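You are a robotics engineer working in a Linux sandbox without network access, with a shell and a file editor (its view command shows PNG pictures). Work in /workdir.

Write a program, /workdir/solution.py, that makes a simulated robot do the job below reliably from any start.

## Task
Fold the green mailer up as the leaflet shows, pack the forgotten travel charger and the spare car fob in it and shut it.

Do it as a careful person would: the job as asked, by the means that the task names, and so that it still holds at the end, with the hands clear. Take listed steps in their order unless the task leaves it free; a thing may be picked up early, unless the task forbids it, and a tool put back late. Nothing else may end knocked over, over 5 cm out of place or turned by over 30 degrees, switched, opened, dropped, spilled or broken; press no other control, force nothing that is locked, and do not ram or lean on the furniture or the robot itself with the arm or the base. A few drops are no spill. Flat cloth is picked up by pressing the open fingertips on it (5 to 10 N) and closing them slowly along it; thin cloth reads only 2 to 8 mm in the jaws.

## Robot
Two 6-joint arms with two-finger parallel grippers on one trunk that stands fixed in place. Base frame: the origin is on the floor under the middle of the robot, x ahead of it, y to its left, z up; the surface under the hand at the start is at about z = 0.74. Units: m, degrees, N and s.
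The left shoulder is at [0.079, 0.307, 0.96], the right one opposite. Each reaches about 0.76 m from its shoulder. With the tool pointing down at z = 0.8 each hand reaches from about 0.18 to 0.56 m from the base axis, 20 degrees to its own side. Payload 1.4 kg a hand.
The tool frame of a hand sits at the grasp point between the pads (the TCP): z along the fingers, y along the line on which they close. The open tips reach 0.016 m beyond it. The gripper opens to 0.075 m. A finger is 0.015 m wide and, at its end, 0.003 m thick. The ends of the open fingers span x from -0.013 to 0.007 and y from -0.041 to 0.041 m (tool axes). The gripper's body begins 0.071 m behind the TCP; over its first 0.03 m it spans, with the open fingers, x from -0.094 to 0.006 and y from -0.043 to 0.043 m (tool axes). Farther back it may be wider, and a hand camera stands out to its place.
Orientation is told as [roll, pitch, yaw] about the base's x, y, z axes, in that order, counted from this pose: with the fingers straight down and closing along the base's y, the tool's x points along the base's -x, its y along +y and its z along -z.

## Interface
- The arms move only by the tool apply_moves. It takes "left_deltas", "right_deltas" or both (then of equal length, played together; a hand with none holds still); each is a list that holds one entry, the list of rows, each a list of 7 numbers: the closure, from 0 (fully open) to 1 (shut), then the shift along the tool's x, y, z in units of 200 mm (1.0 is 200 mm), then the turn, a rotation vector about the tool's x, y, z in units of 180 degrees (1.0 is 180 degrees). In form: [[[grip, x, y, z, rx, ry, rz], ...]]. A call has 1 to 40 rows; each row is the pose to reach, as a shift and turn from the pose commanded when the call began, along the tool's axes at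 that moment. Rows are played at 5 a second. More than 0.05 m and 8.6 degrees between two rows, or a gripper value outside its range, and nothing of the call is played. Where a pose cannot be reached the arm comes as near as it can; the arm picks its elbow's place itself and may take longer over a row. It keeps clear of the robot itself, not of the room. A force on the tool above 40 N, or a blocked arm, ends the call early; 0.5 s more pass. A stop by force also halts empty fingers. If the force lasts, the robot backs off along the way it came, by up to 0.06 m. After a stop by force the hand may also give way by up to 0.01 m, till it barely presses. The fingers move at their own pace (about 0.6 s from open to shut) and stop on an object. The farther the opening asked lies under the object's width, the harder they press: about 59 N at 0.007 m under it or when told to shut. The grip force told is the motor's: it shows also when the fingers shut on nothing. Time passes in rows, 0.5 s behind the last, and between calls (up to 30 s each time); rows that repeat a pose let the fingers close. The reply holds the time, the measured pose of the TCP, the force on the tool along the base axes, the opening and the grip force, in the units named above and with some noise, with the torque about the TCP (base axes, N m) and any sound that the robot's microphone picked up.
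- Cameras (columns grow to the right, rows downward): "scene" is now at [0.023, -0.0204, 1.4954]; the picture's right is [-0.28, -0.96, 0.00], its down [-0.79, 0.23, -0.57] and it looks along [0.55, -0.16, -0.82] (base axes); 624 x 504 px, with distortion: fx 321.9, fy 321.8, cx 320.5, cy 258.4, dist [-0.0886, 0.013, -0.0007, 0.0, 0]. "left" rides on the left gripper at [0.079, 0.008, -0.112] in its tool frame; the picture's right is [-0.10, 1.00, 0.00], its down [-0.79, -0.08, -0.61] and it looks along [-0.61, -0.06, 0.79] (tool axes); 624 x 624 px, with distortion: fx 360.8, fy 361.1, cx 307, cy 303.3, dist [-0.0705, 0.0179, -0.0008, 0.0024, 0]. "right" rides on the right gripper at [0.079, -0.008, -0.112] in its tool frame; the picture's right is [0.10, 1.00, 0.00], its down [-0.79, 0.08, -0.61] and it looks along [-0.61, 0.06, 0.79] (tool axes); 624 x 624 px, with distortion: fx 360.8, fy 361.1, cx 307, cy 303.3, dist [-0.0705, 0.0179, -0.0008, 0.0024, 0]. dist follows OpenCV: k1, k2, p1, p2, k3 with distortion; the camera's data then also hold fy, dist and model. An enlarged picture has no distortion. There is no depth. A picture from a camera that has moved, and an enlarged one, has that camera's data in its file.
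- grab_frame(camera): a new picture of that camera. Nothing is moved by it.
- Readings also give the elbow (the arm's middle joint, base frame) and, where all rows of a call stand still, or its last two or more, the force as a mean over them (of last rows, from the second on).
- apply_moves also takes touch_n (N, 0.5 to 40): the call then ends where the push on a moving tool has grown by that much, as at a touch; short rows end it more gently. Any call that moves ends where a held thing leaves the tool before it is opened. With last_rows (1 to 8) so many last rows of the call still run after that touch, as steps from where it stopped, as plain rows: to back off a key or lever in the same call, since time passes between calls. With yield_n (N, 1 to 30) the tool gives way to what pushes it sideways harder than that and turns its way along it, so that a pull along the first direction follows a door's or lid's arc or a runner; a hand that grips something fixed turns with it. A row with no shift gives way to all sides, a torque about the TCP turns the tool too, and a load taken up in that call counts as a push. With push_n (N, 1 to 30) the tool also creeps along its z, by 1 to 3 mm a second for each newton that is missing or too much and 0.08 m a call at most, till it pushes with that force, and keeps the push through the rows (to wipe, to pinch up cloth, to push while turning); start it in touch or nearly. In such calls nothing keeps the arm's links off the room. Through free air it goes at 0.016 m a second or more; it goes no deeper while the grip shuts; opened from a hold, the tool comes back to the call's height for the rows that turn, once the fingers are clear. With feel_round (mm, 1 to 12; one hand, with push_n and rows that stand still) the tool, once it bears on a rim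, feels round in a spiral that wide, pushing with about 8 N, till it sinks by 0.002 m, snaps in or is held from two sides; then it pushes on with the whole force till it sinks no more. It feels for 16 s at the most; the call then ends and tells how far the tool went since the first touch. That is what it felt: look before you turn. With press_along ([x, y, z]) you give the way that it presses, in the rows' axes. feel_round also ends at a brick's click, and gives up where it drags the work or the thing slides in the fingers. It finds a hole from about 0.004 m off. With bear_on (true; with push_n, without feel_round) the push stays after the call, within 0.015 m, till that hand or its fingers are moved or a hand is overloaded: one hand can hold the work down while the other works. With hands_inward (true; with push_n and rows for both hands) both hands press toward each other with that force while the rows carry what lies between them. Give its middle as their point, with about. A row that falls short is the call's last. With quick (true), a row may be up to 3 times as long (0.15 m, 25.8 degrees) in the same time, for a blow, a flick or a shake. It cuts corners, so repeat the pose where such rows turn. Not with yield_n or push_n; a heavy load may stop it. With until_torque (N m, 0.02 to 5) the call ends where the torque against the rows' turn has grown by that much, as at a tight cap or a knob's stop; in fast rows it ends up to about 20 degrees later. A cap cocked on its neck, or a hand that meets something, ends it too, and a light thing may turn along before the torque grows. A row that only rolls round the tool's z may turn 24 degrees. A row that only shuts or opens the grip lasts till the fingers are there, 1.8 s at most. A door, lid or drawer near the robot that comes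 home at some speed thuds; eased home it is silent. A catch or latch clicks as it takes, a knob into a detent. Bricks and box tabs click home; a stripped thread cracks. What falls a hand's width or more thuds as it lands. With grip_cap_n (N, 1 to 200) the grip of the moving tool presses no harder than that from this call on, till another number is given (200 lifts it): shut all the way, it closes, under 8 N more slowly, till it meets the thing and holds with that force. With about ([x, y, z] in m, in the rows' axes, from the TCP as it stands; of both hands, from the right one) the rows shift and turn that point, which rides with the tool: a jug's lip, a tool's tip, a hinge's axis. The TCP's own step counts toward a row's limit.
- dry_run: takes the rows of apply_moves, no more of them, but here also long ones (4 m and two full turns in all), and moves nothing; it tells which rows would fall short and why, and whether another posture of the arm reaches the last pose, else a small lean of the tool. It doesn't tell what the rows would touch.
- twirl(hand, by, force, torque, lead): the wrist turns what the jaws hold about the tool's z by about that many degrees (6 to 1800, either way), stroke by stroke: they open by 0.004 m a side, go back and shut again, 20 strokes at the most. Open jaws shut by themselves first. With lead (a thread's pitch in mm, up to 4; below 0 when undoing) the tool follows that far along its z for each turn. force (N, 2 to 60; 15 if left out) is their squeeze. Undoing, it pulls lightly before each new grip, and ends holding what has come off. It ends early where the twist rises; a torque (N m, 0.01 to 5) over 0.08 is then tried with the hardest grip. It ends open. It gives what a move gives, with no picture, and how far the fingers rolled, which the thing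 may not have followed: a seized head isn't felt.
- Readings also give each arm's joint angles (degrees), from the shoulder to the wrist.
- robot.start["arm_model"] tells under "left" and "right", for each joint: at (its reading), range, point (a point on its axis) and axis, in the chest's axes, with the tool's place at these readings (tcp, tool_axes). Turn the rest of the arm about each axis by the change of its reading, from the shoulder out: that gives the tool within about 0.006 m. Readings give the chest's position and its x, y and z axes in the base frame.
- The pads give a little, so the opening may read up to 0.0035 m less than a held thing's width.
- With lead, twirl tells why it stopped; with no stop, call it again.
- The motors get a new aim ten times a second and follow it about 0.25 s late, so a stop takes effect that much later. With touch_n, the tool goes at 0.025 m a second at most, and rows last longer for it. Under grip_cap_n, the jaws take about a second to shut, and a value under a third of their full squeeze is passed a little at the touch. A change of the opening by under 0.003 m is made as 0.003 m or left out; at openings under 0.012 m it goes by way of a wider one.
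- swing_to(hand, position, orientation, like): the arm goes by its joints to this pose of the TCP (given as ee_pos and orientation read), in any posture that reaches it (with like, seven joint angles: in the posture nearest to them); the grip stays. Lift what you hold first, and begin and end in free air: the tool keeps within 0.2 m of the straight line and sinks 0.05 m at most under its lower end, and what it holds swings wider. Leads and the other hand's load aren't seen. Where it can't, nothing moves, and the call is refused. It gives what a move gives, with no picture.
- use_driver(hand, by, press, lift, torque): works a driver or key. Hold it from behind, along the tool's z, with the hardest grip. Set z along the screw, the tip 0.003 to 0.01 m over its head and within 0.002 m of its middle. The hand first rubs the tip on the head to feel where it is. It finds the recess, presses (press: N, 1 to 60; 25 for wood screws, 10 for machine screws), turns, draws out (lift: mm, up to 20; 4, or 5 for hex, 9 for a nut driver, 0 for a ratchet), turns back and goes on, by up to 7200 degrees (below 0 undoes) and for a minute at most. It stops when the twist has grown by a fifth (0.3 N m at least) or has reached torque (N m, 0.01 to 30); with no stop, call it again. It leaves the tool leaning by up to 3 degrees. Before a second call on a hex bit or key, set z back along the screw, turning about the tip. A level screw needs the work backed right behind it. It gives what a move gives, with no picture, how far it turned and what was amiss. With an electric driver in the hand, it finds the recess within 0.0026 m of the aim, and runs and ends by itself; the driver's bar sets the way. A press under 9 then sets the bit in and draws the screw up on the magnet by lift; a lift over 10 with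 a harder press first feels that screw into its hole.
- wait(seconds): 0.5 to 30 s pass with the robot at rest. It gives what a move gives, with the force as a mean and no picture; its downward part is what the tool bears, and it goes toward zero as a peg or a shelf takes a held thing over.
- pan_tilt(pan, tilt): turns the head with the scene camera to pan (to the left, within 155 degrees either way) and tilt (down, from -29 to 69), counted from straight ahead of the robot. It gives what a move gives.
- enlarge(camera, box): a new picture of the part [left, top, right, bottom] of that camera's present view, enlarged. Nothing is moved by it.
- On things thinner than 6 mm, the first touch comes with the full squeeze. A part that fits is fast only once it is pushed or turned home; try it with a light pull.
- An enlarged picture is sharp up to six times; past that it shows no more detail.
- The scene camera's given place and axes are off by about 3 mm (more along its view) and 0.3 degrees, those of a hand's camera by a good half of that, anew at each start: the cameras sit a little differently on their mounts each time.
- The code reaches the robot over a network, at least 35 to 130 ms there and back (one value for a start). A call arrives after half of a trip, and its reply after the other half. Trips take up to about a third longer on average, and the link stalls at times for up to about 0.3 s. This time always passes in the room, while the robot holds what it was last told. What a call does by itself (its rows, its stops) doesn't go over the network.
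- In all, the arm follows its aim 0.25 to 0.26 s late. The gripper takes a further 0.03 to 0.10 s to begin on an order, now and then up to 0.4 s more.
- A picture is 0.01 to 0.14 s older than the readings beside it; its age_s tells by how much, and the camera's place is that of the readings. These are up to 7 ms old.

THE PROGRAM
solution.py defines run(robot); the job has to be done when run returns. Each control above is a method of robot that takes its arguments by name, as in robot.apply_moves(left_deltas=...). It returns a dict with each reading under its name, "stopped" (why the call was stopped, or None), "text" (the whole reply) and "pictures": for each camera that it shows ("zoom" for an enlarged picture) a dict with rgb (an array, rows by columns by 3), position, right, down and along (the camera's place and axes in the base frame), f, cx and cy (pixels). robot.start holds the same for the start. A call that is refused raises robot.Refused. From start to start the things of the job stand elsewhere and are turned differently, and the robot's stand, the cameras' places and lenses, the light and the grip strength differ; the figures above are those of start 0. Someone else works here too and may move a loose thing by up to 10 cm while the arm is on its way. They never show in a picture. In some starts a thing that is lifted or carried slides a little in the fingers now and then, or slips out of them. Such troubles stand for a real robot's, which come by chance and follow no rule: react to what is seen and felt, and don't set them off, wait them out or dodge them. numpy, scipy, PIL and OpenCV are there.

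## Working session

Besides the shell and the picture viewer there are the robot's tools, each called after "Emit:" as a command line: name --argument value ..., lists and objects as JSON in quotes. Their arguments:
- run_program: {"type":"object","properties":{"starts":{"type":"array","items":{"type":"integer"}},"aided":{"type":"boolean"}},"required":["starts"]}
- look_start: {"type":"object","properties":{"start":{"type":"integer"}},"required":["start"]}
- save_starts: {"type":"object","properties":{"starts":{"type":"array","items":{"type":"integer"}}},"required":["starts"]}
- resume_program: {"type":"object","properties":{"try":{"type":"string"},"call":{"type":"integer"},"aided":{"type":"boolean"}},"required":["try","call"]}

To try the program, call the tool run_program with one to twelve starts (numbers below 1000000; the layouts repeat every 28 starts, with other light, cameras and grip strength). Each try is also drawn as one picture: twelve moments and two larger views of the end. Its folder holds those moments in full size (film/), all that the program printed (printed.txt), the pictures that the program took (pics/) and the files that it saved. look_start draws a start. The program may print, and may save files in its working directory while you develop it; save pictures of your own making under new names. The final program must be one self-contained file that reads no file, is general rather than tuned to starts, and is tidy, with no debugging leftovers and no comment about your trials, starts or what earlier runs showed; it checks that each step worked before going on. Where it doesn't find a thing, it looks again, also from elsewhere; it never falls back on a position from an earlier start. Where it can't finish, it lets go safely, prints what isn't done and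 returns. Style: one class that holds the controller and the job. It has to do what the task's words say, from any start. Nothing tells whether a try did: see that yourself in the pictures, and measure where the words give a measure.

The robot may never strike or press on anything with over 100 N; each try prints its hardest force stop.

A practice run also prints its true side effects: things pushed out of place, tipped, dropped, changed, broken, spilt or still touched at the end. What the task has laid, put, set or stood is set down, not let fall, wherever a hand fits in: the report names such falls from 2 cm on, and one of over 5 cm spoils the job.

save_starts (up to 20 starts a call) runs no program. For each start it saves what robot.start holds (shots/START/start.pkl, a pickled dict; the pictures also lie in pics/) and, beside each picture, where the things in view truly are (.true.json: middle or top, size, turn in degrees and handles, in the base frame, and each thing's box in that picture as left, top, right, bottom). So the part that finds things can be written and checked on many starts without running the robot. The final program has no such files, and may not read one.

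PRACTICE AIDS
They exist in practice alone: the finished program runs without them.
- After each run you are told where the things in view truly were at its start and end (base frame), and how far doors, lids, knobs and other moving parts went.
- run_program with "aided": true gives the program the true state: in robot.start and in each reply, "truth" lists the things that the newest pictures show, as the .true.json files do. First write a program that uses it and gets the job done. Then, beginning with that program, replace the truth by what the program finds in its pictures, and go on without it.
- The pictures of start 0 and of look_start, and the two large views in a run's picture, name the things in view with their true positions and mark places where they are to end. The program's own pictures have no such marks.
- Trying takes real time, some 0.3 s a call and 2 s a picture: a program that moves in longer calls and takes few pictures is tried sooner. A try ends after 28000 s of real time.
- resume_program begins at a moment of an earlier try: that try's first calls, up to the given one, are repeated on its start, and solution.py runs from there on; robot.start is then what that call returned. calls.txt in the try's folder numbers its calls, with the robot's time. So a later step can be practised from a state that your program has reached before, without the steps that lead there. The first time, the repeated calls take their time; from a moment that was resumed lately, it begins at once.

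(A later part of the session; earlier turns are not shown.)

```bash
cd /workdir && ls && wc -l src/*
```

```text
build.sh
dev
job.py
mkdev.sh
pics
runs
shots
solution.py
src
start0
tmp
  163 src/a_head.py
  307 src/b_arms.py
  313 src/c_eyes.py
  193 src/d_track.py
  378 src/e_fold.py
   80 src/f_job.py
 1434 total
```

```bash
cd /workdir && cat src/a_head* src/b_arms*
```

```text
"""Fold the green mailer, pack the travel charger and the car fob in it and shut it.

Lengths are in mm, angles in degrees and forces in N. Paths are given in the mailer's frame (u to
its right, v toward the lid, z up from the table). Each is written for the right hand and is
mirrored when the left hand runs it.
"""
from collections import namedtuple

import cv2
import numpy as np
from scipy.ndimage import map_coordinates
from scipy.optimize import least_squares
from scipy.spatial.transform import Rotation

HANDS = ("left", "right")
OTHER = {"left": "right", "right": "left"}
SIDE = {"left": -1, "right": 1}
U, V, UP = np.eye(3)
TABLE = 740.0
AHEAD = {"x": 0.0, "y": 0.0, "yaw": -90.0}  # the frame of a mailer that faces the robot from its foot

TIP = 16.0  # the fingertips lie this far beyond the TCP
OPEN = 75.0
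FULL_GRIP, ITEM_GRIP = 200, 25
HEAD_TILT = 60
JOINTS = [0, 1, 3, 4, 5, 6]  # the entries of a joint reading that belong to real joints
STIFFNESS = 1000 * np.array([75, 75, 70, 10.5, 11, 10])  # of these joints, in N mm per radian

CARD = 3.0
HALF_WIDTH, HALF_DEPTH, WALL, RIM, LID, TUCK = 96.2, 57.5, 67.1, 6.9, 111.7, 59.7
ITEMS = {"charger": (50, 42, 20), "fob": (74, 36, 17)}

# A waypoint: `point` of the tool is to be `at` a place and to push there with `force`.
Way = namedtuple("Way", "at axes gap point force", defaults=(0.0, (0, 0, TIP), (0, 0, 0)))
Hold = namedtuple("Hold", "hand part way frame")
Step = namedtuple("Step", "what action ranges test tries", defaults=({}, None, 3))

# Poses (u, v, z and the arguments of `tool`) from which the hands' cameras look at the flat mailer.
FIRST_SIGHTS = ((140, 380, 84, -60), (140, 400, 84, 0), (160, 380, 84, -90, 0, 35), (120, 420, 104, -50, 25),
                (140, 320, 84, -100))
SECOND_SIGHTS = ((200, 390, 70, -90, 0, 55), (170, 400, 120, 0, 30), (110, 380, 110, -90, 25))


def vec(*values):
    return np.array(values, float)


def unit(vector):
    return vector / np.maximum(np.linalg.norm(vector, axis=-1, keepdims=True), 1e-9)


def wrap(angle):
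    return (angle + 180) % 360 - 180


def heading(angle):
    return vec(np.cos(np.radians(angle)), np.sin(np.radians(angle)), 0)


def bearing(vector):
    return np.degrees(np.arctan2(vector[1], vector[0]))


def spin(axis, angle=1.0):
    """The matrix that turns about `axis` by `angle` times the axis' length."""
    return cv2.Rodrigues(np.radians(angle) * np.asarray(axis, float))[0]


def turn_of(matrix):
    return np.degrees(Rotation.from_matrix(matrix).as_rotvec())


def tool(camera, lean=0.0, tilt=0.0, toward=0.0):
    """Fingers down with the camera on bearing `camera`; the hand leans toward the camera by
    `lean` and then toward the bearing `toward` by `tilt`."""
    upright = np.column_stack([heading(camera), heading(camera - 90), -UP])
    return spin(heading(toward + 90), tilt) @ spin(heading(camera + 90), lean) @ upright


def shifted(way, *offset):
    """The waypoint moved by an offset and without its push."""
    return way._replace(at=way.at + vec(*offset), force=(0, 0, 0))


def backed(way, distance):
    """The waypoint drawn back along the fingers."""
    return shifted(way, *(-distance * way.axes[:, 2]))


def turned(way, matrix, centre):
    return way._replace(at=matrix @ (way.at - vec(*centre)) + centre, axes=matrix @ way.axes)


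def mirrored(way):
    world, hand = vec(-1, 1, 1), vec(1, -1, 1)
    return Way(world * way.at, world[:, None] * way.axes * hand, way.gap, hand * way.point,
               world * way.force)


def along_chain(direction, hinge, lengths, angles, distance):
    """The point at a distance along the outer face of panels that are folded up one after the other
    from a hinge of the base, and the inward normal there."""
    point, slope = hinge * direction + CARD / 2 * UP, 0.0
    for length, angle in zip((*lengths, np.inf), angles):
        slope += np.radians(angle)
        point = point + min(distance, length) * (np.cos(slope) * direction + np.sin(slope) * UP)
        distance -= length
        if distance <= 0:
            break
    inward = np.cos(slope) * UP - np.sin(slope) * direction
    return point - CARD / 2 * inward, inward


def on_lid(way, back, lid, tuck=0.0):
    """A waypoint given for an upright back wall, lid and tuck flap, moved along with their creases."""
    for angle, height in ((tuck, WALL + LID), (lid, WALL), (back - 90, 0)):
        way = turned(way, spin(U, angle), (0, HALF_DEPTH, CARD / 2 + height))
    return way


def cut_pattern():
    """The mailer's panels: name -> (parent, point on the crease, direction away from it, outline)."""
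    def both(half):
        return half + [(-u, v) for u, v in half[::-1]]

    panels = {
        "base": (None, None, None, both([(96.2, -57.5), (96.2, 57.5)])),
        "front": ("base", -57.5 * V, -V, both([(93, -123.1), (93, -57.5)])),
        "back": ("base", 57.5 * V, V, both([(93, 57.5), (93, 124.6)])),
        "lid": ("back", 124.6 * V, V, both([(84.8, 124.6), (84.8, 236.3)])),
        "tuck": ("lid", 236.3 * V, V, both([(80, 236.3), (80, 276), (77, 286), (70, 293), (60, 296)])),
    }
    ear = [(93, 60.5), (142.5, 60.5), (145.8, 64), (145.8, 107.5), (121, 121), (93, 122.5)]
    flaps = {
        "front ear": ("front", [(u, -v) for u, v in ear[::-1]]),
        "back ear": ("back", ear),
        "wing": ("lid", [(84.8, 126.5), (95, 127.5), (105, 132), (115, 139.5), (125, 150), (134, 161),
                         (142.3, 173.5), (142.3, 208.5), (84.8, 228.5)]),
        "outer": ("base", [(96.2, -58.5), (163.3, -58.5), (163.3, 58.5), (96.2, 58.5)]),
        "rim": ("{} outer", [(163.3, -54.7), (170.2, -54.7), (170.2, 54.7), (163.3, 54.7)]),
        "inner": ("{} rim", [(170.2, -54.7), (234.5, -51.5), (234.5, 51.5), (170.2, 54.7)]),
    }
    for hand, sign in SIDE.items():
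        for name, (parent, outline) in flaps.items():
            panels[f"{hand} {name}"] = (parent.format(hand), sign * outline[0][0] * U, sign * U,
                                        [(sign * u, v) for u, v in outline[::sign]])
    return {name: (*panel[:3], np.array([(u, v, 0.0) for u, v in panel[3]]))
            for name, panel in panels.items()}


PANELS = cut_pattern()
CREASES = [name for name in PANELS if name != "base"]
CAMERA_SHIFT, CAMERA_TURN = ("dx", "dy", "dz"), ("rx", "ry", "rz")
LABEL = np.array([(-58, 145, 0), (58, 145, 0), (58, 219, 0), (-58, 219, 0)]) - CARD / 2 * UP  # outside the lid

SHOULDER = vec(307, 79, 220)
REST = Way(vec(490, 290, 200), tool(-90))
LID_CORNER = Way(vec(58, HALF_DEPTH, 164), tool(0, 45))
FRONT_WALL = Way(vec(30, -HALF_DEPTH, 43), tool(0, 35))
DOUBLE_WALL = Way(vec(93, 8, 22), tool(-90, 35))
BEHIND_BOX = Way(vec(160, 100, 120), tool(0, 45))


class MailerJob:
    """The two-arm controller, the eyes and the steps of the job."""

    def __init__(self, robot):
        self.robot = robot
        self.reading = robot.start
        self.arms = {hand: self.arm_model(robot.start, hand) for hand in HANDS}
        self.command = {hand: (*self.read_pose(hand), OPEN) for hand in HANDS}
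        self.posture = {hand: self.arms[hand]["at"] for hand in HANDS}
        self.errors = {hand: np.zeros(15) for hand in HANDS}  # joints, stand, camera shift and turn
        self.sightings = {hand: [] for hand in HANDS}
        self.held = None  # the Hold by which one hand keeps the mailer in place for the other
        self.loads = {}  # hand -> the waypoint at which it took the item that it carries
        self.clicks = 0
        self.wood = {}
        self.marks = self.edge_marks()
        grid = np.meshgrid(np.arange(100, 900, 4.0), np.arange(-720, 720, 4.0), indexing="ij")
        self.cells = np.dstack([*grid, np.full_like(grid[0], TABLE)])
        self.overview = self.room = self.front_edge = self.back_limit = None
        self.mailer = self.goal = self.lid_hand = None
        self.latched = set()  # the sides whose tabs are home
        self.fixed = set()  # the creases that are out of sight and no longer move

    # ------------------------------------------------------------------ arms

    def call(self, name, **arguments):
        try:
            reply = getattr(self.robot, name)(**arguments)
        except self.robot.Refused as refusal:
            raise RuntimeError(f"{name} was refused: {refusal}") from None
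        if "left_ee_pos" in reply:
            self.reading = reply
        for line in reply.get("text", "").splitlines():
            if line.startswith("heard"):
                self.clicks += line.count("click")
        return reply

    @staticmethod
    def arm_model(start, hand):
        model = start["arm_model"][hand]
        chest_axes, chest = np.array(start["chest axes"]), vec(*start["chest position"])
        limits = np.array(model["range"], float)[JOINTS]
        limits[2, 1] -= 7  # a fully folded elbow brings the forearm onto the upper arm
        return {
            "at": np.array(model["at"])[JOINTS],
            "limits": limits,
            "points": 1000 * (np.array(model["point"])[JOINTS] @ chest_axes + chest),
            "axes": unit(np.array(model["axis"])[JOINTS] @ chest_axes),
            "tcp": 1000 * (model["tcp"] @ chest_axes + chest),
            "tool": Rotation.from_matrix((model["tool_axes"] @ chest_axes).T).as_matrix(),
        }

    def forward(self, hand, joints):
        """The TCP, the tool's axes and the Jacobian (per radian) at these joint angles."""
        arm = self.arms[hand]
        turn, shift, points, axes = np.eye(3), np.zeros(3), [], []
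        for point, axis, change in zip(arm["points"], arm["axes"], joints - arm["at"]):
            points.append(turn @ point + shift)
            axes.append(turn @ axis)
            step = spin(axis, change)
            shift, turn = shift + turn @ (point - step @ point), turn @ step
        tcp = turn @ arm["tcp"] + shift
        return tcp, turn @ arm["tool"], np.hstack([np.cross(axes, tcp - np.array(points)), axes]).T

    def inverse(self, hand, tcp, axes):
        """Joint angles for a pose, and how many degrees they keep from their limits (below 0: out of reach)."""
        weights = vec(1, 1, 1, 200, 200, 200)
        limits = self.arms[hand]["limits"]
        for joints in (self.posture[hand], vec(0, 30, 85, 40, 90, 0)):
            for _ in range(40):
                reached, reached_axes, jacobian = self.forward(hand, joints)
                miss = weights * np.r_[tcp - reached, np.radians(turn_of(axes @ reached_axes.T))]
                if np.linalg.norm(miss) < 0.02:
                    break
                jacobian = weights[:, None] * jacobian
                step = np.degrees(np.linalg.solve(jacobian.T @ jacobian + 10 * np.eye(6), jacobian.T @ miss))
                joints = joints + step * min(1, 20 / np.abs(step).max())
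            margin = min((joints - limits[:, 0]).min(), (limits[:, 1] - joints).min())
            if np.linalg.norm(miss) < 1 and margin > -10:
                return joints, margin
        return joints, -99

    def read_pose(self, hand):
        axes = Rotation.from_euler("xyz", self.reading[f"{hand}_orientation"], degrees=True).as_matrix()
        return 1000 * vec(*self.reading[f"{hand}_ee_pos"]), axes * (-1, 1, -1)

    def read_joints(self, hand):
        return self.inverse(hand, *self.read_pose(hand))[0]

    def width(self, hand):
        return 1000 * self.reading[f"{hand}_grip_width"]

    def site(self):
        """The mailer's frame, turned by quarter turns so that v points away from the robot."""
        return dict(self.mailer, yaw=(self.mailer["yaw"] + 45) % 90 - 135)

    def placed(self, hand, way, frame=None):
        """A waypoint of a frame (the site's if none is given), told in the frame AHEAD."""
        frame = frame or self.site()
        turn = spin(UP, SIDE[hand] * wrap(frame["yaw"] + 90))
        return way._replace(at=turn @ way.at + (-SIDE[hand] * frame["y"], frame["x"], 0),
                            axes=turn @ way.axes, force=turn @ way.force)

    def plan(self, hand, way):
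        """The joint angles to ask for so that the soft arm truly gets to a waypoint of the frame AHEAD
        and pushes as told there, and their margin to the limits."""
        way, to_base = mirrored(way) if hand == "left" else way, spin(UP, -90)
        axes, force = to_base @ way.axes, to_base @ way.force
        lever, errors = axes @ way.point, self.errors[hand]
        joints, margin = self.inverse(hand, to_base @ way.at + TABLE * UP - lever - errors[6:9], axes)
        torques = self.forward(hand, joints)[2].T @ np.r_[force, np.cross(lever, force)]
        joints = joints - errors[:6] + np.degrees(torques / STIFFNESS)
        limits = self.arms[hand]["limits"]
        return joints, margin if margin == -99 else min((joints - limits[:, 0]).min(),
                                                        (limits[:, 1] - joints).min())

    def joints_for(self, hand, way):
        """The joint angles for a waypoint of the frame AHEAD. At the end of its reach the hand leans a little."""
        axis = unit(np.cross(SHOULDER - way.at, way.axes[:, 2]))
        for lean in (0, 4, -4, 8, -8, 12, -12, 16):
            joints, margin = self.plan(hand, way._replace(axes=spin(axis, lean) @ way.axes))
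            if margin > 1:
                return joints
        raise RuntimeError(f"the {hand} hand cannot reach a place on its path")

    def where(self, hand, point=(0, 0, TIP), frame=None):
        """The waypoint at which the hand truly is."""
        errors, to_ahead = self.errors[hand], spin(UP, 90)
        tcp, axes, _ = self.forward(hand, self.read_joints(hand) + errors[:6])
        point = vec(*point) * (1, SIDE[hand], 1)
        way = Way(to_ahead @ (tcp + errors[6:9] + axes @ point - TABLE * UP), to_ahead @ axes,
                  self.command[hand][2], point)
        way = mirrored(way) if hand == "left" else way
        origin = self.placed(hand, Way(np.zeros(3), np.eye(3)), frame)
        return way._replace(at=(way.at - origin.at) @ origin.axes, axes=origin.axes.T @ way.axes)

    def move(self, paths, speed=180, frame=None, squeeze=FULL_GRIP, glide=False):
        """Runs the hands' paths together, waypoint for waypoint. The jaws go to each waypoint's gap at
        once, or on the way there with `glide`."""
        goals = {}
        for hand, path in paths.items():
            goals[hand] = []
            for way in path + path[-1:] * (max(map(len, paths.values())) - len(path)):
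                joints = self.posture[hand] = self.joints_for(hand, self.placed(hand, way, frame))
                goals[hand].append((*self.forward(hand, joints)[:2], way.gap))
        self.play(goals, speed, squeeze, glide)

    def play(self, goals, speed, squeeze=FULL_GRIP, glide=False):
        """Cuts the way through commanded poses (TCP, axes, gap) into rows and plays them."""
        rows = {hand: [self.command[hand]] for hand in goals}
        for leg in zip(*goals.values()):
            starts = [rows[hand][-1] for hand in goals]
            turns = [turn_of(start[1].T @ goal[1]) for start, goal in zip(starts, leg)]
            count = int(np.ceil(max(1, *(np.linalg.norm(turn) / min(8, speed / 10) for turn in turns),
                                    *(5 * np.linalg.norm(goal[0] - start[0]) / speed
                                      for start, goal in zip(starts, leg)))))
            for hand, start, goal, turn in zip(goals, starts, leg, turns):
                rows[hand] += [(start[0] + share * (goal[0] - start[0]), start[1] @ spin(turn, share),
                                start[2] + (share if glide else 1) * (goal[2] - start[2]))
                               for share in np.arange(1, count + 1) / count]
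        for first in range(1, len(next(iter(rows.values()))), 40):
            arguments = {}
            for hand in goals:
                origin, axes, _ = self.command[hand]
                part = rows[hand][first:first + 40]
                arguments[f"{hand}_deltas"] = [[
                    np.r_[np.clip(1 - gap / OPEN, 0, 1), (tcp - origin) @ axes / 200,
                          turn_of(axes.T @ turn) / 180].tolist() for tcp, turn, gap in part]]
            reply = self.call("apply_moves", grip_cap_n=squeeze, **arguments)
            cut_short = reply["stopped"] or ("out of reach" in reply["text"] and "a pose was out of reach")
            for hand in goals:
                last = rows[hand][first:first + 40][-1]
                self.command[hand] = (*self.read_pose(hand), last[2]) if cut_short else last
            if cut_short:
                raise RuntimeError(f"a move was cut short: {cut_short}")

    def wait(self, seconds):
        self.call("wait", seconds=seconds)

    def feel_table(self, hand, way):
        """Takes the height at which a fingertip bears on the table as that waypoint's true height."""
        self.errors[hand][8] -= np.clip(self.where(hand, way.point).at[2] - way.at[2], -6, 6)

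    def stand_by(self, *hands, camera=0):
        """Brings hands that are in free air beside the mailer, out of the camera's way."""
        way = Way(vec(270, 375, 175), tool(camera, 30 + camera / 4.5))
        self.move({hand: [way] for hand in hands or HANDS}, 230, AHEAD)

    def rest(self):
        """Brings both hands from free air to the sides, so that the whole table is in view."""
        self.move(dict.fromkeys(HANDS, [REST]), 230, AHEAD)

    def settle(self, hand):
        """Swings a hand to its rest, which also makes the commanded pose known exactly."""
        joints = self.posture[hand] = self.plan(hand, REST)[0]
        tcp, axes, _ = self.forward(hand, joints)
        orientation = Rotation.from_matrix(axes * (-1, 1, -1)).as_euler("xyz", degrees=True)
        self.call("swing_to", hand=hand, position=(tcp / 1000).tolist(), orientation=orientation.tolist(),
                  like=np.insert(joints, 2, 0).tolist())
        self.command[hand] = (tcp, axes, self.command[hand][2])

    def put_back(self, hand):
        """Sets an item that is still in the hand down where it was taken."""
        source, here = self.loads[hand], self.where(hand, frame=AHEAD)
        if self.width(hand) > 25:
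            rise = 100 - here.at[2] if here.at[2] > 40 or here.at[0] < 120 else 0
            try:
                self.move({hand: [shifted(here, 0, 0, rise), shifted(source, 0, 0, 16 + rise)]}, 150, AHEAD, ITEM_GRIP)
                self.set_down(hand, source, AHEAD)
            except RuntimeError as trouble:
                print(f"while putting an item back, {trouble}")
        self.loads.pop(hand, None)

    def withdraw(self):
        """Lets go and takes both hands, from wherever they are, back to their rest."""
        self.held = None
        for hand in HANDS:
            if hand in self.loads:
                self.put_back(hand)
            tcp, axes = self.read_pose(hand)
            holding = self.command[hand][2] < self.width(hand) - 1
            gap = min(OPEN, self.width(hand) + 25) if holding else self.width(hand)
            back = tcp - 70 * axes[:, 2]
            high = vec(min(back[0], 430), back[1], max(back[2], TABLE + (275 if abs(back[1]) < 190 else 130)))
            aside = vec(high[0], -SIDE[hand] * max(280, -SIDE[hand] * high[1]), high[2])
            legs = [[(tcp, axes, self.command[hand][2])] * 2 + [(tcp, axes, gap)] * 3 + [(back, axes, gap)],
                    [(high, axes, gap)], [(aside, axes, gap)]]
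            for leg in legs if abs(tcp[1]) < 250 or tcp[2] < TABLE + 160 else []:
                try:
                    self.play({hand: leg}, 150)
                except RuntimeError as trouble:
                    print(f"while drawing back, {trouble}")
            self.settle(hand)

    # ------------------------------------------------------------------ calibration

    def true_camera(self, hand, errors, joints, mount):
        """Place and axes (as rows) of a hand's camera, given its nominal mount in the tool's frame."""
        tcp, axes, _ = self.forward(hand, joints + errors[:6])
        return (tcp + errors[6:9] + axes @ (mount[0] + errors[9:12]),
                mount[1] @ (axes @ spin(errors[12:])).T)

    def hand_view(self, hand):
        """A picture of a hand's camera with the place that it truly has, as far as that is known."""
        picture = self.call("grab_frame", camera=hand)["pictures"][hand]
        tcp, axes = self.read_pose(hand)
        joints = self.read_joints(hand)
        mount = ((1000 * vec(*picture["position"]) - tcp) @ axes,
                 np.array([picture["right"], picture["down"], picture["along"]]) @ axes)
        place, rows = self.true_camera(hand, self.errors[hand], joints, mount)
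        picture = dict(picture, position=place / 1000, right=rows[0], down=rows[1], along=rows[2])
        return dict(self.take_view(hand, picture), joints=joints, mount=mount)

    def sight_blank(self, hand):
        """Works out from the flat mailer where a hand's camera is, and notes that."""
        view = self.hand_view(hand)
        state = {**self.mailer, **dict.fromkeys(CAMERA_SHIFT + CAMERA_TURN, 0.0)}
        if len(self.sightings[hand]) < 3:
            state = self.scan(view, state, {**dict.fromkeys(CAMERA_TURN, (-10, 10)),
                                            **dict.fromkeys(CAMERA_SHIFT, (-25, 25))})
        spread = {**dict.fromkeys(CAMERA_SHIFT, 20), **dict.fromkeys(CAMERA_TURN, 6)}
        for _ in range(2):
            state, covariance, support = self.refine(view, state, spread)
        if sum(support.values()) > 60:
            seen = self.adjusted(view, state)
            noise = covariance + np.diag(np.repeat([1.2, 0.3], 3) ** 2)
            self.sightings[hand].append((view["joints"], view["mount"], seen["place"], seen["axes"],
                                         np.linalg.inv(np.linalg.cholesky(noise))))

    def fit_errors(self, hand):
        """Fits the arm's errors to all sightings. Returns each sighting's misfit in units of its noise."""
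        spread = np.repeat([2.5, 3.0, 6.0, 1.5, 0.2], 3)

        def misses(scaled):
            parts = []
            for joints, mount, place, axes, weight in self.sightings[hand]:
                model_place, model_axes = self.true_camera(hand, scaled * spread, joints, mount)
                parts.append(weight @ np.r_[place - model_place, turn_of(axes.T @ model_axes)])
            return np.concatenate(parts + [scaled])

        fit = least_squares(misses, self.errors[hand] / spread, loss="soft_l1", f_scale=2)
        self.errors[hand] = fit.x * spread
        return np.sqrt(np.mean(fit.fun[:-15].reshape(-1, 6) ** 2, axis=1))

    def calibrate(self, poses):
        """Shows the flat mailer to both hand cameras from these poses and learns the arms' errors."""
        frame = dict(AHEAD, y=np.clip(self.mailer["y"], -90, 50))
        before, known = self.mailer, ({hand: self.sightings[hand][:] for hand in HANDS}, dict(self.errors))
        for u, v, z, *attitude in poses:
            self.move(dict.fromkeys(HANDS, [Way(vec(u, v, z), tool(*attitude))] * 3), 230, frame)
            for hand in HANDS:
                self.sight_blank(hand)
                if self.sightings[hand]:
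                    self.fit_errors(hand)
        self.stand_by(camera=-90)
        self.look()
        if any(np.greater(self.apart(before), (4, 1.5))):
            self.sightings, self.errors = known
            raise RuntimeError("the mailer has been moved")
        for hand in HANDS:
            if self.sightings[hand]:
                misfit = self.fit_errors(hand)
                self.sightings[hand] = [s for s, m in zip(self.sightings[hand], misfit) if m < 2.5]
            if len(self.sightings[hand]) < 4:
                raise RuntimeError(f"the {hand} hand's camera did not make out the mailer")
            self.fit_errors(hand)
```

```bash
cd /workdir && cat src/c_eyes*
```

```text
    # ------------------------------------------------------------------ pictures

    def take_view(self, camera, picture):
        """A picture with its camera's data in mm and with maps of where it is green or wood-coloured."""
        rgb = cv2.GaussianBlur(picture["rgb"].astype(np.float32), (0, 0), 0.7) + 4
        red, green, blue = rgb[..., 0], rgb[..., 1], rgb[..., 2]
        rival = np.maximum(red, 0.95 * blue)
        view = {
            "rgb": rgb,
            "place": 1000 * vec(*picture["position"]),
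            "axes": np.array([picture["right"], picture["down"], picture["along"]], float),
            "focal": vec(picture["f"], picture.get("fy", picture["f"])),
            "centre": vec(picture["cx"], picture["cy"]),
            "dist": vec(*picture.get("dist", [0] * 5)),
            "green": np.clip(((green - rival) / (green + rival) - 0.02) / 0.13, 0, 1),
        }
        if camera != "scene" or camera not in self.wood:
            grid = np.array([(x, y, TABLE) for x in range(340, 640, 10) for y in range(-450, 450, 10)])
            pixels = self.project(view, grid)
            colours = self.sample(rgb, pixels)[self.sample(view["green"], pixels, 1) < 0.3]
            if len(colours) > 50:
                bright = colours[:, 0] > 0.6 * np.percentile(colours[:, 0], 80)
                self.wood[camera] = np.median(colours[bright], axis=0)
        wood = view["wood"] = self.wood.get(camera, np.median(rgb, axis=(0, 1)))
        warmth = (red - blue) / (red + blue) > 0.5 * (wood[0] - wood[2]) / (wood[0] + wood[2])
        view["warm"] = (warmth & (red > 0.45 * wood[0]) & (view["green"] < 0.5)).astype(np.float32)
        return view

    def grab(self, camera="scene"):
        return self.take_view(camera, self.call("grab_frame", camera=camera)["pictures"][camera])

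    def enlarge(self, points, view=None):
        """An enlarged part of the scene camera's view that holds these points."""
        view = view or self.overview
        pixels = self.project(view, points)
        size = vec(*view["green"].shape[::-1])
        half = size / 2 * np.clip((np.ptp(pixels, axis=0) / size).max(), 0.17, 1)
        middle = np.clip((pixels.min(axis=0) + pixels.max(axis=0)) / 2, half, size - half)
        box = [int(edge) for edge in (*(middle - half), *(middle + half))]
        return self.take_view("scene", self.call("enlarge", camera="scene", box=box)["pictures"]["zoom"])

    @staticmethod
    def project(view, points):
        """The pixels at which points of the base frame show."""
        local = (points - view["place"]) @ view["axes"].T
        flat = np.clip(local[..., :2] / np.maximum(local[..., 2:], 1.0), -2, 2)
        x, y = flat[..., 0], flat[..., 1]
        k1, k2, p1, p2, k3 = view["dist"]
        r2 = np.minimum(x * x + y * y, 2.5)
        scale = 1 + r2 * (k1 + r2 * (k2 + r2 * k3))
        bent = np.stack([x * scale + 2 * p1 * x * y + p2 * (r2 + 2 * x * x),
                         y * scale + p1 * (r2 + 2 * y * y) + 2 * p2 * x * y], axis=-1)
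        return view["centre"] + view["focal"] * bent

    @staticmethod
    def sample(image, pixels, outside=0.0):
        def read(plane):
            return map_coordinates(plane, [pixels[..., 1], pixels[..., 0]], order=1, cval=outside)

        if image.ndim == 2:
            return read(image)
        return np.stack([read(image[..., k]) for k in range(3)], axis=-1)

    @staticmethod
    def adjusted(view, state):
        """The view with its camera shifted and turned as the state says."""
        if CAMERA_SHIFT[0] not in state:
            return view
        return dict(view, place=view["place"] + [state[key] for key in CAMERA_SHIFT],
                    axes=spin([state[key] for key in CAMERA_TURN]).T @ view["axes"])

    # ------------------------------------------------------------------ seeing the mailer

    @staticmethod
    def edge_marks():
        """Points along every panel's outline: panel, place, outward direction and whether it is cut."""
        marks = []
        for index, (name, (_, crease, away, outline)) in enumerate(PANELS.items()):
            creases = [panel[1:3] for panel in PANELS.values() if panel[0] == name]
            creases += [(crease, away)] * (crease is not None)
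            for start, end in zip(outline, np.roll(outline, -1, axis=0)):
                outward = np.cross(unit(end - start), UP)
                cut = not any(abs((start - point) @ way) + abs((end - point) @ way) < 1
                              for point, way in creases)
                count = max(1, int(np.linalg.norm(end - start) / 5))
                for share in (np.arange(count) + 0.5) / count:
                    point = start + share * (end - start)
                    if not (name == "front" and cut and abs(point[0]) < 13):
                        marks.append((index, point, outward, cut))
        return tuple(np.array(column) for column in zip(*marks))

    @staticmethod
    def panel_frames(state):
        """Each panel's turn and origin in the base frame."""
        frames = {"base": (spin(UP, state["yaw"]), vec(state["x"], state["y"], TABLE + CARD / 2))}
        for name in CREASES:
            parent, crease, away, _ = PANELS[name]
            fold = spin((away[1], -away[0], 0), state[name])
            axes, origin = frames[parent]
            frames[name] = (axes @ fold, axes @ (crease - fold @ crease) + origin)
        return frames

    def outlines(self, state):
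        return [PANELS[name][3] @ axes.T + origin
                for name, (axes, origin) in self.panel_frames(state).items()]

    def telling_marks(self, state, eye):
        """The marks at which the green should be seen to end, their places on the panels' faces,
        and which of them are cut edges that show in front of other panels."""
        panel, point, outward, cut = self.marks
        frames = list(self.panel_frames(state).values())
        axes = np.array([frame[0] for frame in frames])[panel]
        places = np.einsum("nij,nj->ni", axes, point) + np.array([frame[1] for frame in frames])[panel]
        sight = np.einsum("nji,nj->ni", axes, unit(eye - places))
        along = np.cross(UP, outward)
        across = unit(np.cross(along, sight))
        across *= np.sign(np.sum(across * outward, axis=1))[:, None]
        beside = places + 1.6 * np.einsum("nij,nj->ni", axes, across)
        distance = np.linalg.norm(beside - eye, axis=1)
        covered, hidden = np.zeros((2, len(panel)), bool)
        for (turn, origin), (*_, outline) in zip(frames, PANELS.values()):
            start, rays = (eye - origin) @ turn, unit(beside - eye) @ turn
            reach = -start[2] / np.where(np.abs(rays[:, 2]) < 1e-6, 1e-6, rays[:, 2])
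            normals = np.cross(np.roll(outline, -1, axis=0) - outline, UP)
            hit = ((start + reach[:, None] * rays) @ normals.T <= np.sum(outline * normals, axis=1)).all(1)
            covered |= hit
            hidden |= hit & (reach < distance)
        inset = cut & covered & ~hidden & (np.sum(sight * outward, axis=1) > 0.4)
        face = np.where(cut[:, None], UP * np.sign(sight[:, 2:]), across) * CARD / 2
        chosen = np.flatnonzero(~covered | inset)
        return chosen, (point + face)[chosen], across[chosen], inset[chosen]

    def mark_pixels(self, view, state, chosen, points):
        frames = list(self.panel_frames(state).values())
        panel = self.marks[0][chosen]
        axes = np.array([frame[0] for frame in frames])[panel]
        origins = np.array([frame[1] for frame in frames])[panel]
        return self.project(self.adjusted(view, state), np.einsum("nij,nj->ni", axes, points) + origins)

    def silhouette(self, view, state):
        mask = np.zeros(view["green"].shape, np.uint8)
        for outline in self.outlines(state):
            rim = np.linspace(outline, np.roll(outline, -1, axis=0), 3, endpoint=False)
            pixels = self.project(self.adjusted(view, state), rim.transpose(1, 0, 2).reshape(-1, 3))
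            cv2.fillPoly(mask, [np.round(8 * pixels).astype(np.int32)], 1, shift=3)
        return mask

    def likeness(self, view, state, with_edges):
        """How much of the picture's green the mailer explains in this state, less the wood it covers."""
        if "evidence" not in view:
            view["evidence"] = 1.15 * view["green"] - 0.85 * view["warm"] - 0.15
        score = float(view["evidence"][self.silhouette(view, state) > 0].sum())
        axes, origin = self.panel_frames(state)["lid"]
        label = LABEL @ axes.T + origin
        if (label[0] - view["place"]) @ axes[:, 2] > 0:
            mask = np.zeros(view["green"].shape, np.uint8)
            cv2.fillConvexPoly(mask, np.round(8 * self.project(view, label)).astype(np.int32), 1, shift=3)
            score += float(np.sum(2 * (view["rgb"][mask > 0, 2] > 0.9 * view["wood"][2]) - 2 * view["green"][mask > 0]))
        if with_edges:
            chosen, points, across, inset = self.telling_marks(state, view["place"])
            pixels = self.mark_pixels(view, state, chosen[inset], (points + across)[inset])
            pixels_per_mm = view["focal"][0] / (view["place"][2] - TABLE)
            score += 30 * pixels_per_mm ** 2 * (0.2 - self.sample(view["evidence"], pixels)).clip(-0.3).sum()
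        return score

    def scan(self, view, state, ranges):
        """Tries each named value through its range in turn and keeps what looks most alike."""
        state = dict(state)
        for _ in range(2 if len(ranges) > 1 else 1):
            for key, (low, high) in ranges.items():
                values = np.linspace(low, high, 41)
                scores = [self.likeness(view, {**state, key: value}, key in CREASES) for value in values]
                state[key] = values[np.argmax(scores - 1e-3 * np.abs(values - state[key]))]
        return state

    def find_edges(self, view, state, reach):
        """Looks to both sides of each telling mark for the place where the green ends."""
        chosen, points, across, _ = self.telling_marks(state, self.adjusted(view, state)["place"])
        pixels = self.mark_pixels(view, state, chosen, points)
        along = np.cross(UP, self.marks[2][chosen])
        tangent = unit(self.mark_pixels(view, state, chosen, points + along) - pixels)
        normal = tangent[:, ::-1] * (1, -1)
        outward = self.mark_pixels(view, state, chosen, points + across) - pixels
        normal *= np.sign(np.sum(normal * outward, axis=1))[:, None]
        steps = np.arange(-reach - 3, reach + 3.1, 0.5)
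        line = pixels[:, None] + steps[:, None] * normal[:, None]
        green, warm = self.sample(view["green"], line, np.nan), self.sample(view["warm"], line)
        drop = np.nan_to_num(green[:, 3:-9] - green[:, 9:-3]) * (warm[:, 8:-4] + warm[:, 11:-1] > 0.5)
        steps = steps[6:-6]
        best = np.argmax(drop * np.exp(-0.5 * (steps / reach) ** 2), axis=1)
        weight = drop.clip(0) * (np.abs(steps - steps[best, None]) < 2.6)
        offset = weight @ steps / (weight.sum(axis=1) + 1e-9)
        found = drop[np.arange(len(best)), best] > 0.5
        return chosen[found], points[found], (pixels + offset[:, None] * normal)[found], normal[found]

    def refine(self, view, state, spread):
        """Fits the values named in `spread` to the picture's edges. Returns the state, its covariance
        and the number of matched marks on each panel."""
        keys, sigma = list(spread), vec(*spread.values())
        start = vec(*(state[key] for key in keys))
        change = np.zeros(len(keys))
        for reach in (14, 14, 8, 8, 5, 3, 3):
            state = {**state, **dict(zip(keys, start + change))}
            chosen, points, edges, normal = self.find_edges(view, state, reach)

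            def misses(trial):
                return np.sum((edges - self.mark_pixels(view, trial, chosen, points)) * normal, axis=1)

            miss = misses(state)
            slopes = np.array([(miss - misses({**state, key: state[key] + 0.1})) / 0.1 for key in keys]).T
            step = np.zeros(len(keys))
            for _ in range(4):
                weight = 0.25 / (1 + ((miss - slopes @ step) / (reach / 4)) ** 2)
                covariance = np.linalg.inv(slopes.T * weight @ slopes + np.diag(sigma ** -2))
                step = covariance @ (slopes.T * weight @ miss - change / sigma ** 2)
            change += step
        matched = self.marks[0][chosen[np.abs(miss - slopes @ step) < 1.5]]
        support = dict(zip(PANELS, np.bincount(matched, minlength=len(PANELS))))
        return {**state, **dict(zip(keys, start + change))}, covariance, support

    # ------------------------------------------------------------------ seeing the table

    def table_map(self, view, image, height):
        """An image as seen from above at a height over the table, 4 mm to a cell."""
        return self.sample(image, self.project(view, self.cells + height * UP))

    def find_blank(self, view):
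        """A rough state of the flat mailer from the largest green patch on the table, or None."""
        green = (self.table_map(view, view["green"], CARD) > 0.5).astype(np.uint8)
        green = cv2.morphologyEx(green, cv2.MORPH_CLOSE, np.ones((3, 3)))
        count, labels, stats, _ = cv2.connectedComponentsWithStats(green)
        if count < 2 or stats[1:, 4].max() * 16 < 50000:
            return None
        middle = self.cells[labels == 1 + np.argmax(stats[1:, 4])].mean(axis=0)
        flat = dict.fromkeys(CREASES, 0.0)
        trials = [dict(flat, yaw=yaw, **dict(zip("xy", middle - 49 * heading(yaw + 90))))
                  for yaw in range(-180, 180, 5)]
        state = max(trials, key=lambda trial: self.likeness(view, trial, False))
        return self.scan(view, state, {key: (state[key] - span, state[key] + span)
                                       for key, span in (("x", 50), ("y", 50), ("yaw", 15))})

    def read_table(self, view):
        """Notes how far each cell is from anything but bare table or mailer, the table's front edge
        and the foot of whatever stands at the back."""
        colour = self.table_map(view, view["rgb"], 0) / view["wood"]
        tint = np.log((colour[..., 2] + 1e-3) / (colour[..., 0] + 1e-3))
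        bare = (-0.25 < tint) & (tint < 0.13) & (colour[..., 0] > 0.62)
        mailer = cv2.dilate(self.table_map(view, self.silhouette(view, self.mailer), 0), np.ones((7, 7))) > 0
        pictures = (self.table_map(view, view["green"], 0) > 0.5) & ~mailer
        other = cv2.morphologyEx((~bare & ~mailer).astype(np.uint8), cv2.MORPH_OPEN, np.ones((3, 3)))
        other |= cv2.dilate(cv2.erode(pictures.astype(np.uint8), np.ones((3, 3))), np.ones((19, 19))) & ~mailer
        _, labels, stats, _ = cv2.connectedComponentsWithStats(other)
        other[stats[labels, 4] * 16 < 9000] = 0
        self.room = 4 * cv2.distanceTransform(1 - other, cv2.DIST_L2, 5)
        xs, middle = self.cells[:, 0, 0], other[:, np.abs(self.cells[0, :, 1]) < 360].mean(axis=1)
        self.front_edge = xs[(xs < 400) & (middle > 0.4)].max(initial=xs[0])
        self.back_limit = xs[(xs > 560) & (middle > 0.12)].min(initial=xs[-1])

    @staticmethod
    def item_pixels(view, name):
        """Where the picture is white like the charger or black like the fob."""
        colour = view["rgb"] / view["wood"]
        if name == "charger":
            wood_tint = np.log(view["wood"][0] / view["wood"][2])
            mask = (np.log(colour[..., 2] / colour[..., 0]) > 0.42 * wood_tint) & (colour[..., 2] > 0.9)
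        else:
            mask = colour[..., :2].max(axis=-1) < 0.5
        return (mask & (view["green"] < 0.5)).astype(np.float32)

    def item_candidates(self, view, name):
        """Middles of the patches that have the item's colour and about its size, the likeliest first."""
        length, width, height = ITEMS[name]
        mask = (self.table_map(view, self.item_pixels(view, name), height / 2) > 0.5).astype(np.uint8)
        mask = cv2.morphologyEx(cv2.morphologyEx(mask, cv2.MORPH_CLOSE, np.ones((2, 2))),
                                cv2.MORPH_OPEN, np.ones((4, 4)))
        ground = self.table_map(view, np.maximum(view["warm"], view["green"]), height / 2)
        count, labels, stats, _ = cv2.connectedComponentsWithStats(mask)
        found = []
        for label in range(1, count):
            size = stats[label, 4] * 16 / (length * width)
            patch = (labels == label).astype(np.uint8)
            ring = cv2.dilate(patch, np.ones((11, 11))) > cv2.dilate(patch, np.ones((5, 5)))
            middle = self.cells[patch > 0].mean(axis=0)
            within_reach = np.hypot(middle[0] - SHOULDER[1], abs(middle[1]) - SHOULDER[0]) < 720
            if 0.4 < size < 2.2 and ground[ring].mean() > 0.65 and self.room[ring].max() > 0 and within_reach:
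                found.append((abs(np.log(size / 1.2)) - ground[ring].mean(), *middle))
        return [vec(*entry[1:]) for entry in sorted(found)]

    def fit_item(self, view, name, frame, turn=90):
        """Fits the item's block to the picture near a frame: its frame and how well it matches (0 to 1).
        Its top has to show in the item's colour; its sides, which lie in the shade, may."""
        length, width, height = ITEMS[name]
        top = np.array([(a * (length / 2 - 1 - c), b * (width / 2 - 5 + c), height - 1)
                        for a in (-1, 1) for b in (-1, 1) for c in (0, 4)])
        block = np.vstack([top, top * (1.04, 1.04, 0)])

        def cover(points, pose):
            mask = np.zeros(view["green"].shape, np.uint8)
            pixels = self.project(view, points @ spin(UP, pose[2]).T + (pose[0], pose[1], TABLE))
            return cv2.fillConvexPoly(mask, cv2.convexHull(np.round(8 * pixels).astype(np.int32)), 1, shift=3) > 0

        def match(pose):
            face = cover(top, pose)
            return np.count_nonzero(face & seen) / max(np.count_nonzero(face | (seen & ~cover(block, pose))), 1)

        pose = vec(frame["x"], frame["y"], frame["yaw"])
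        near = cover(np.array([62 * heading(angle) + 10 * UP for angle in range(0, 360, 20)]), pose)
        seen = cv2.morphologyEx(self.item_pixels(view, name), cv2.MORPH_CLOSE, np.ones((7, 7))) * near
        seen = cv2.morphologyEx(seen, cv2.MORPH_OPEN, np.ones((7, 7))) > 0
        for spans in ((18, 18, turn), (6, 6, turn), (3, 3, 8)):
            for axis, span in enumerate(spans):
                pose = max(pose + np.outer(np.linspace(-span, span, 25), np.eye(3)[axis]), key=match)
        return dict(zip(("x", "y", "yaw"), pose)), match(pose)
```

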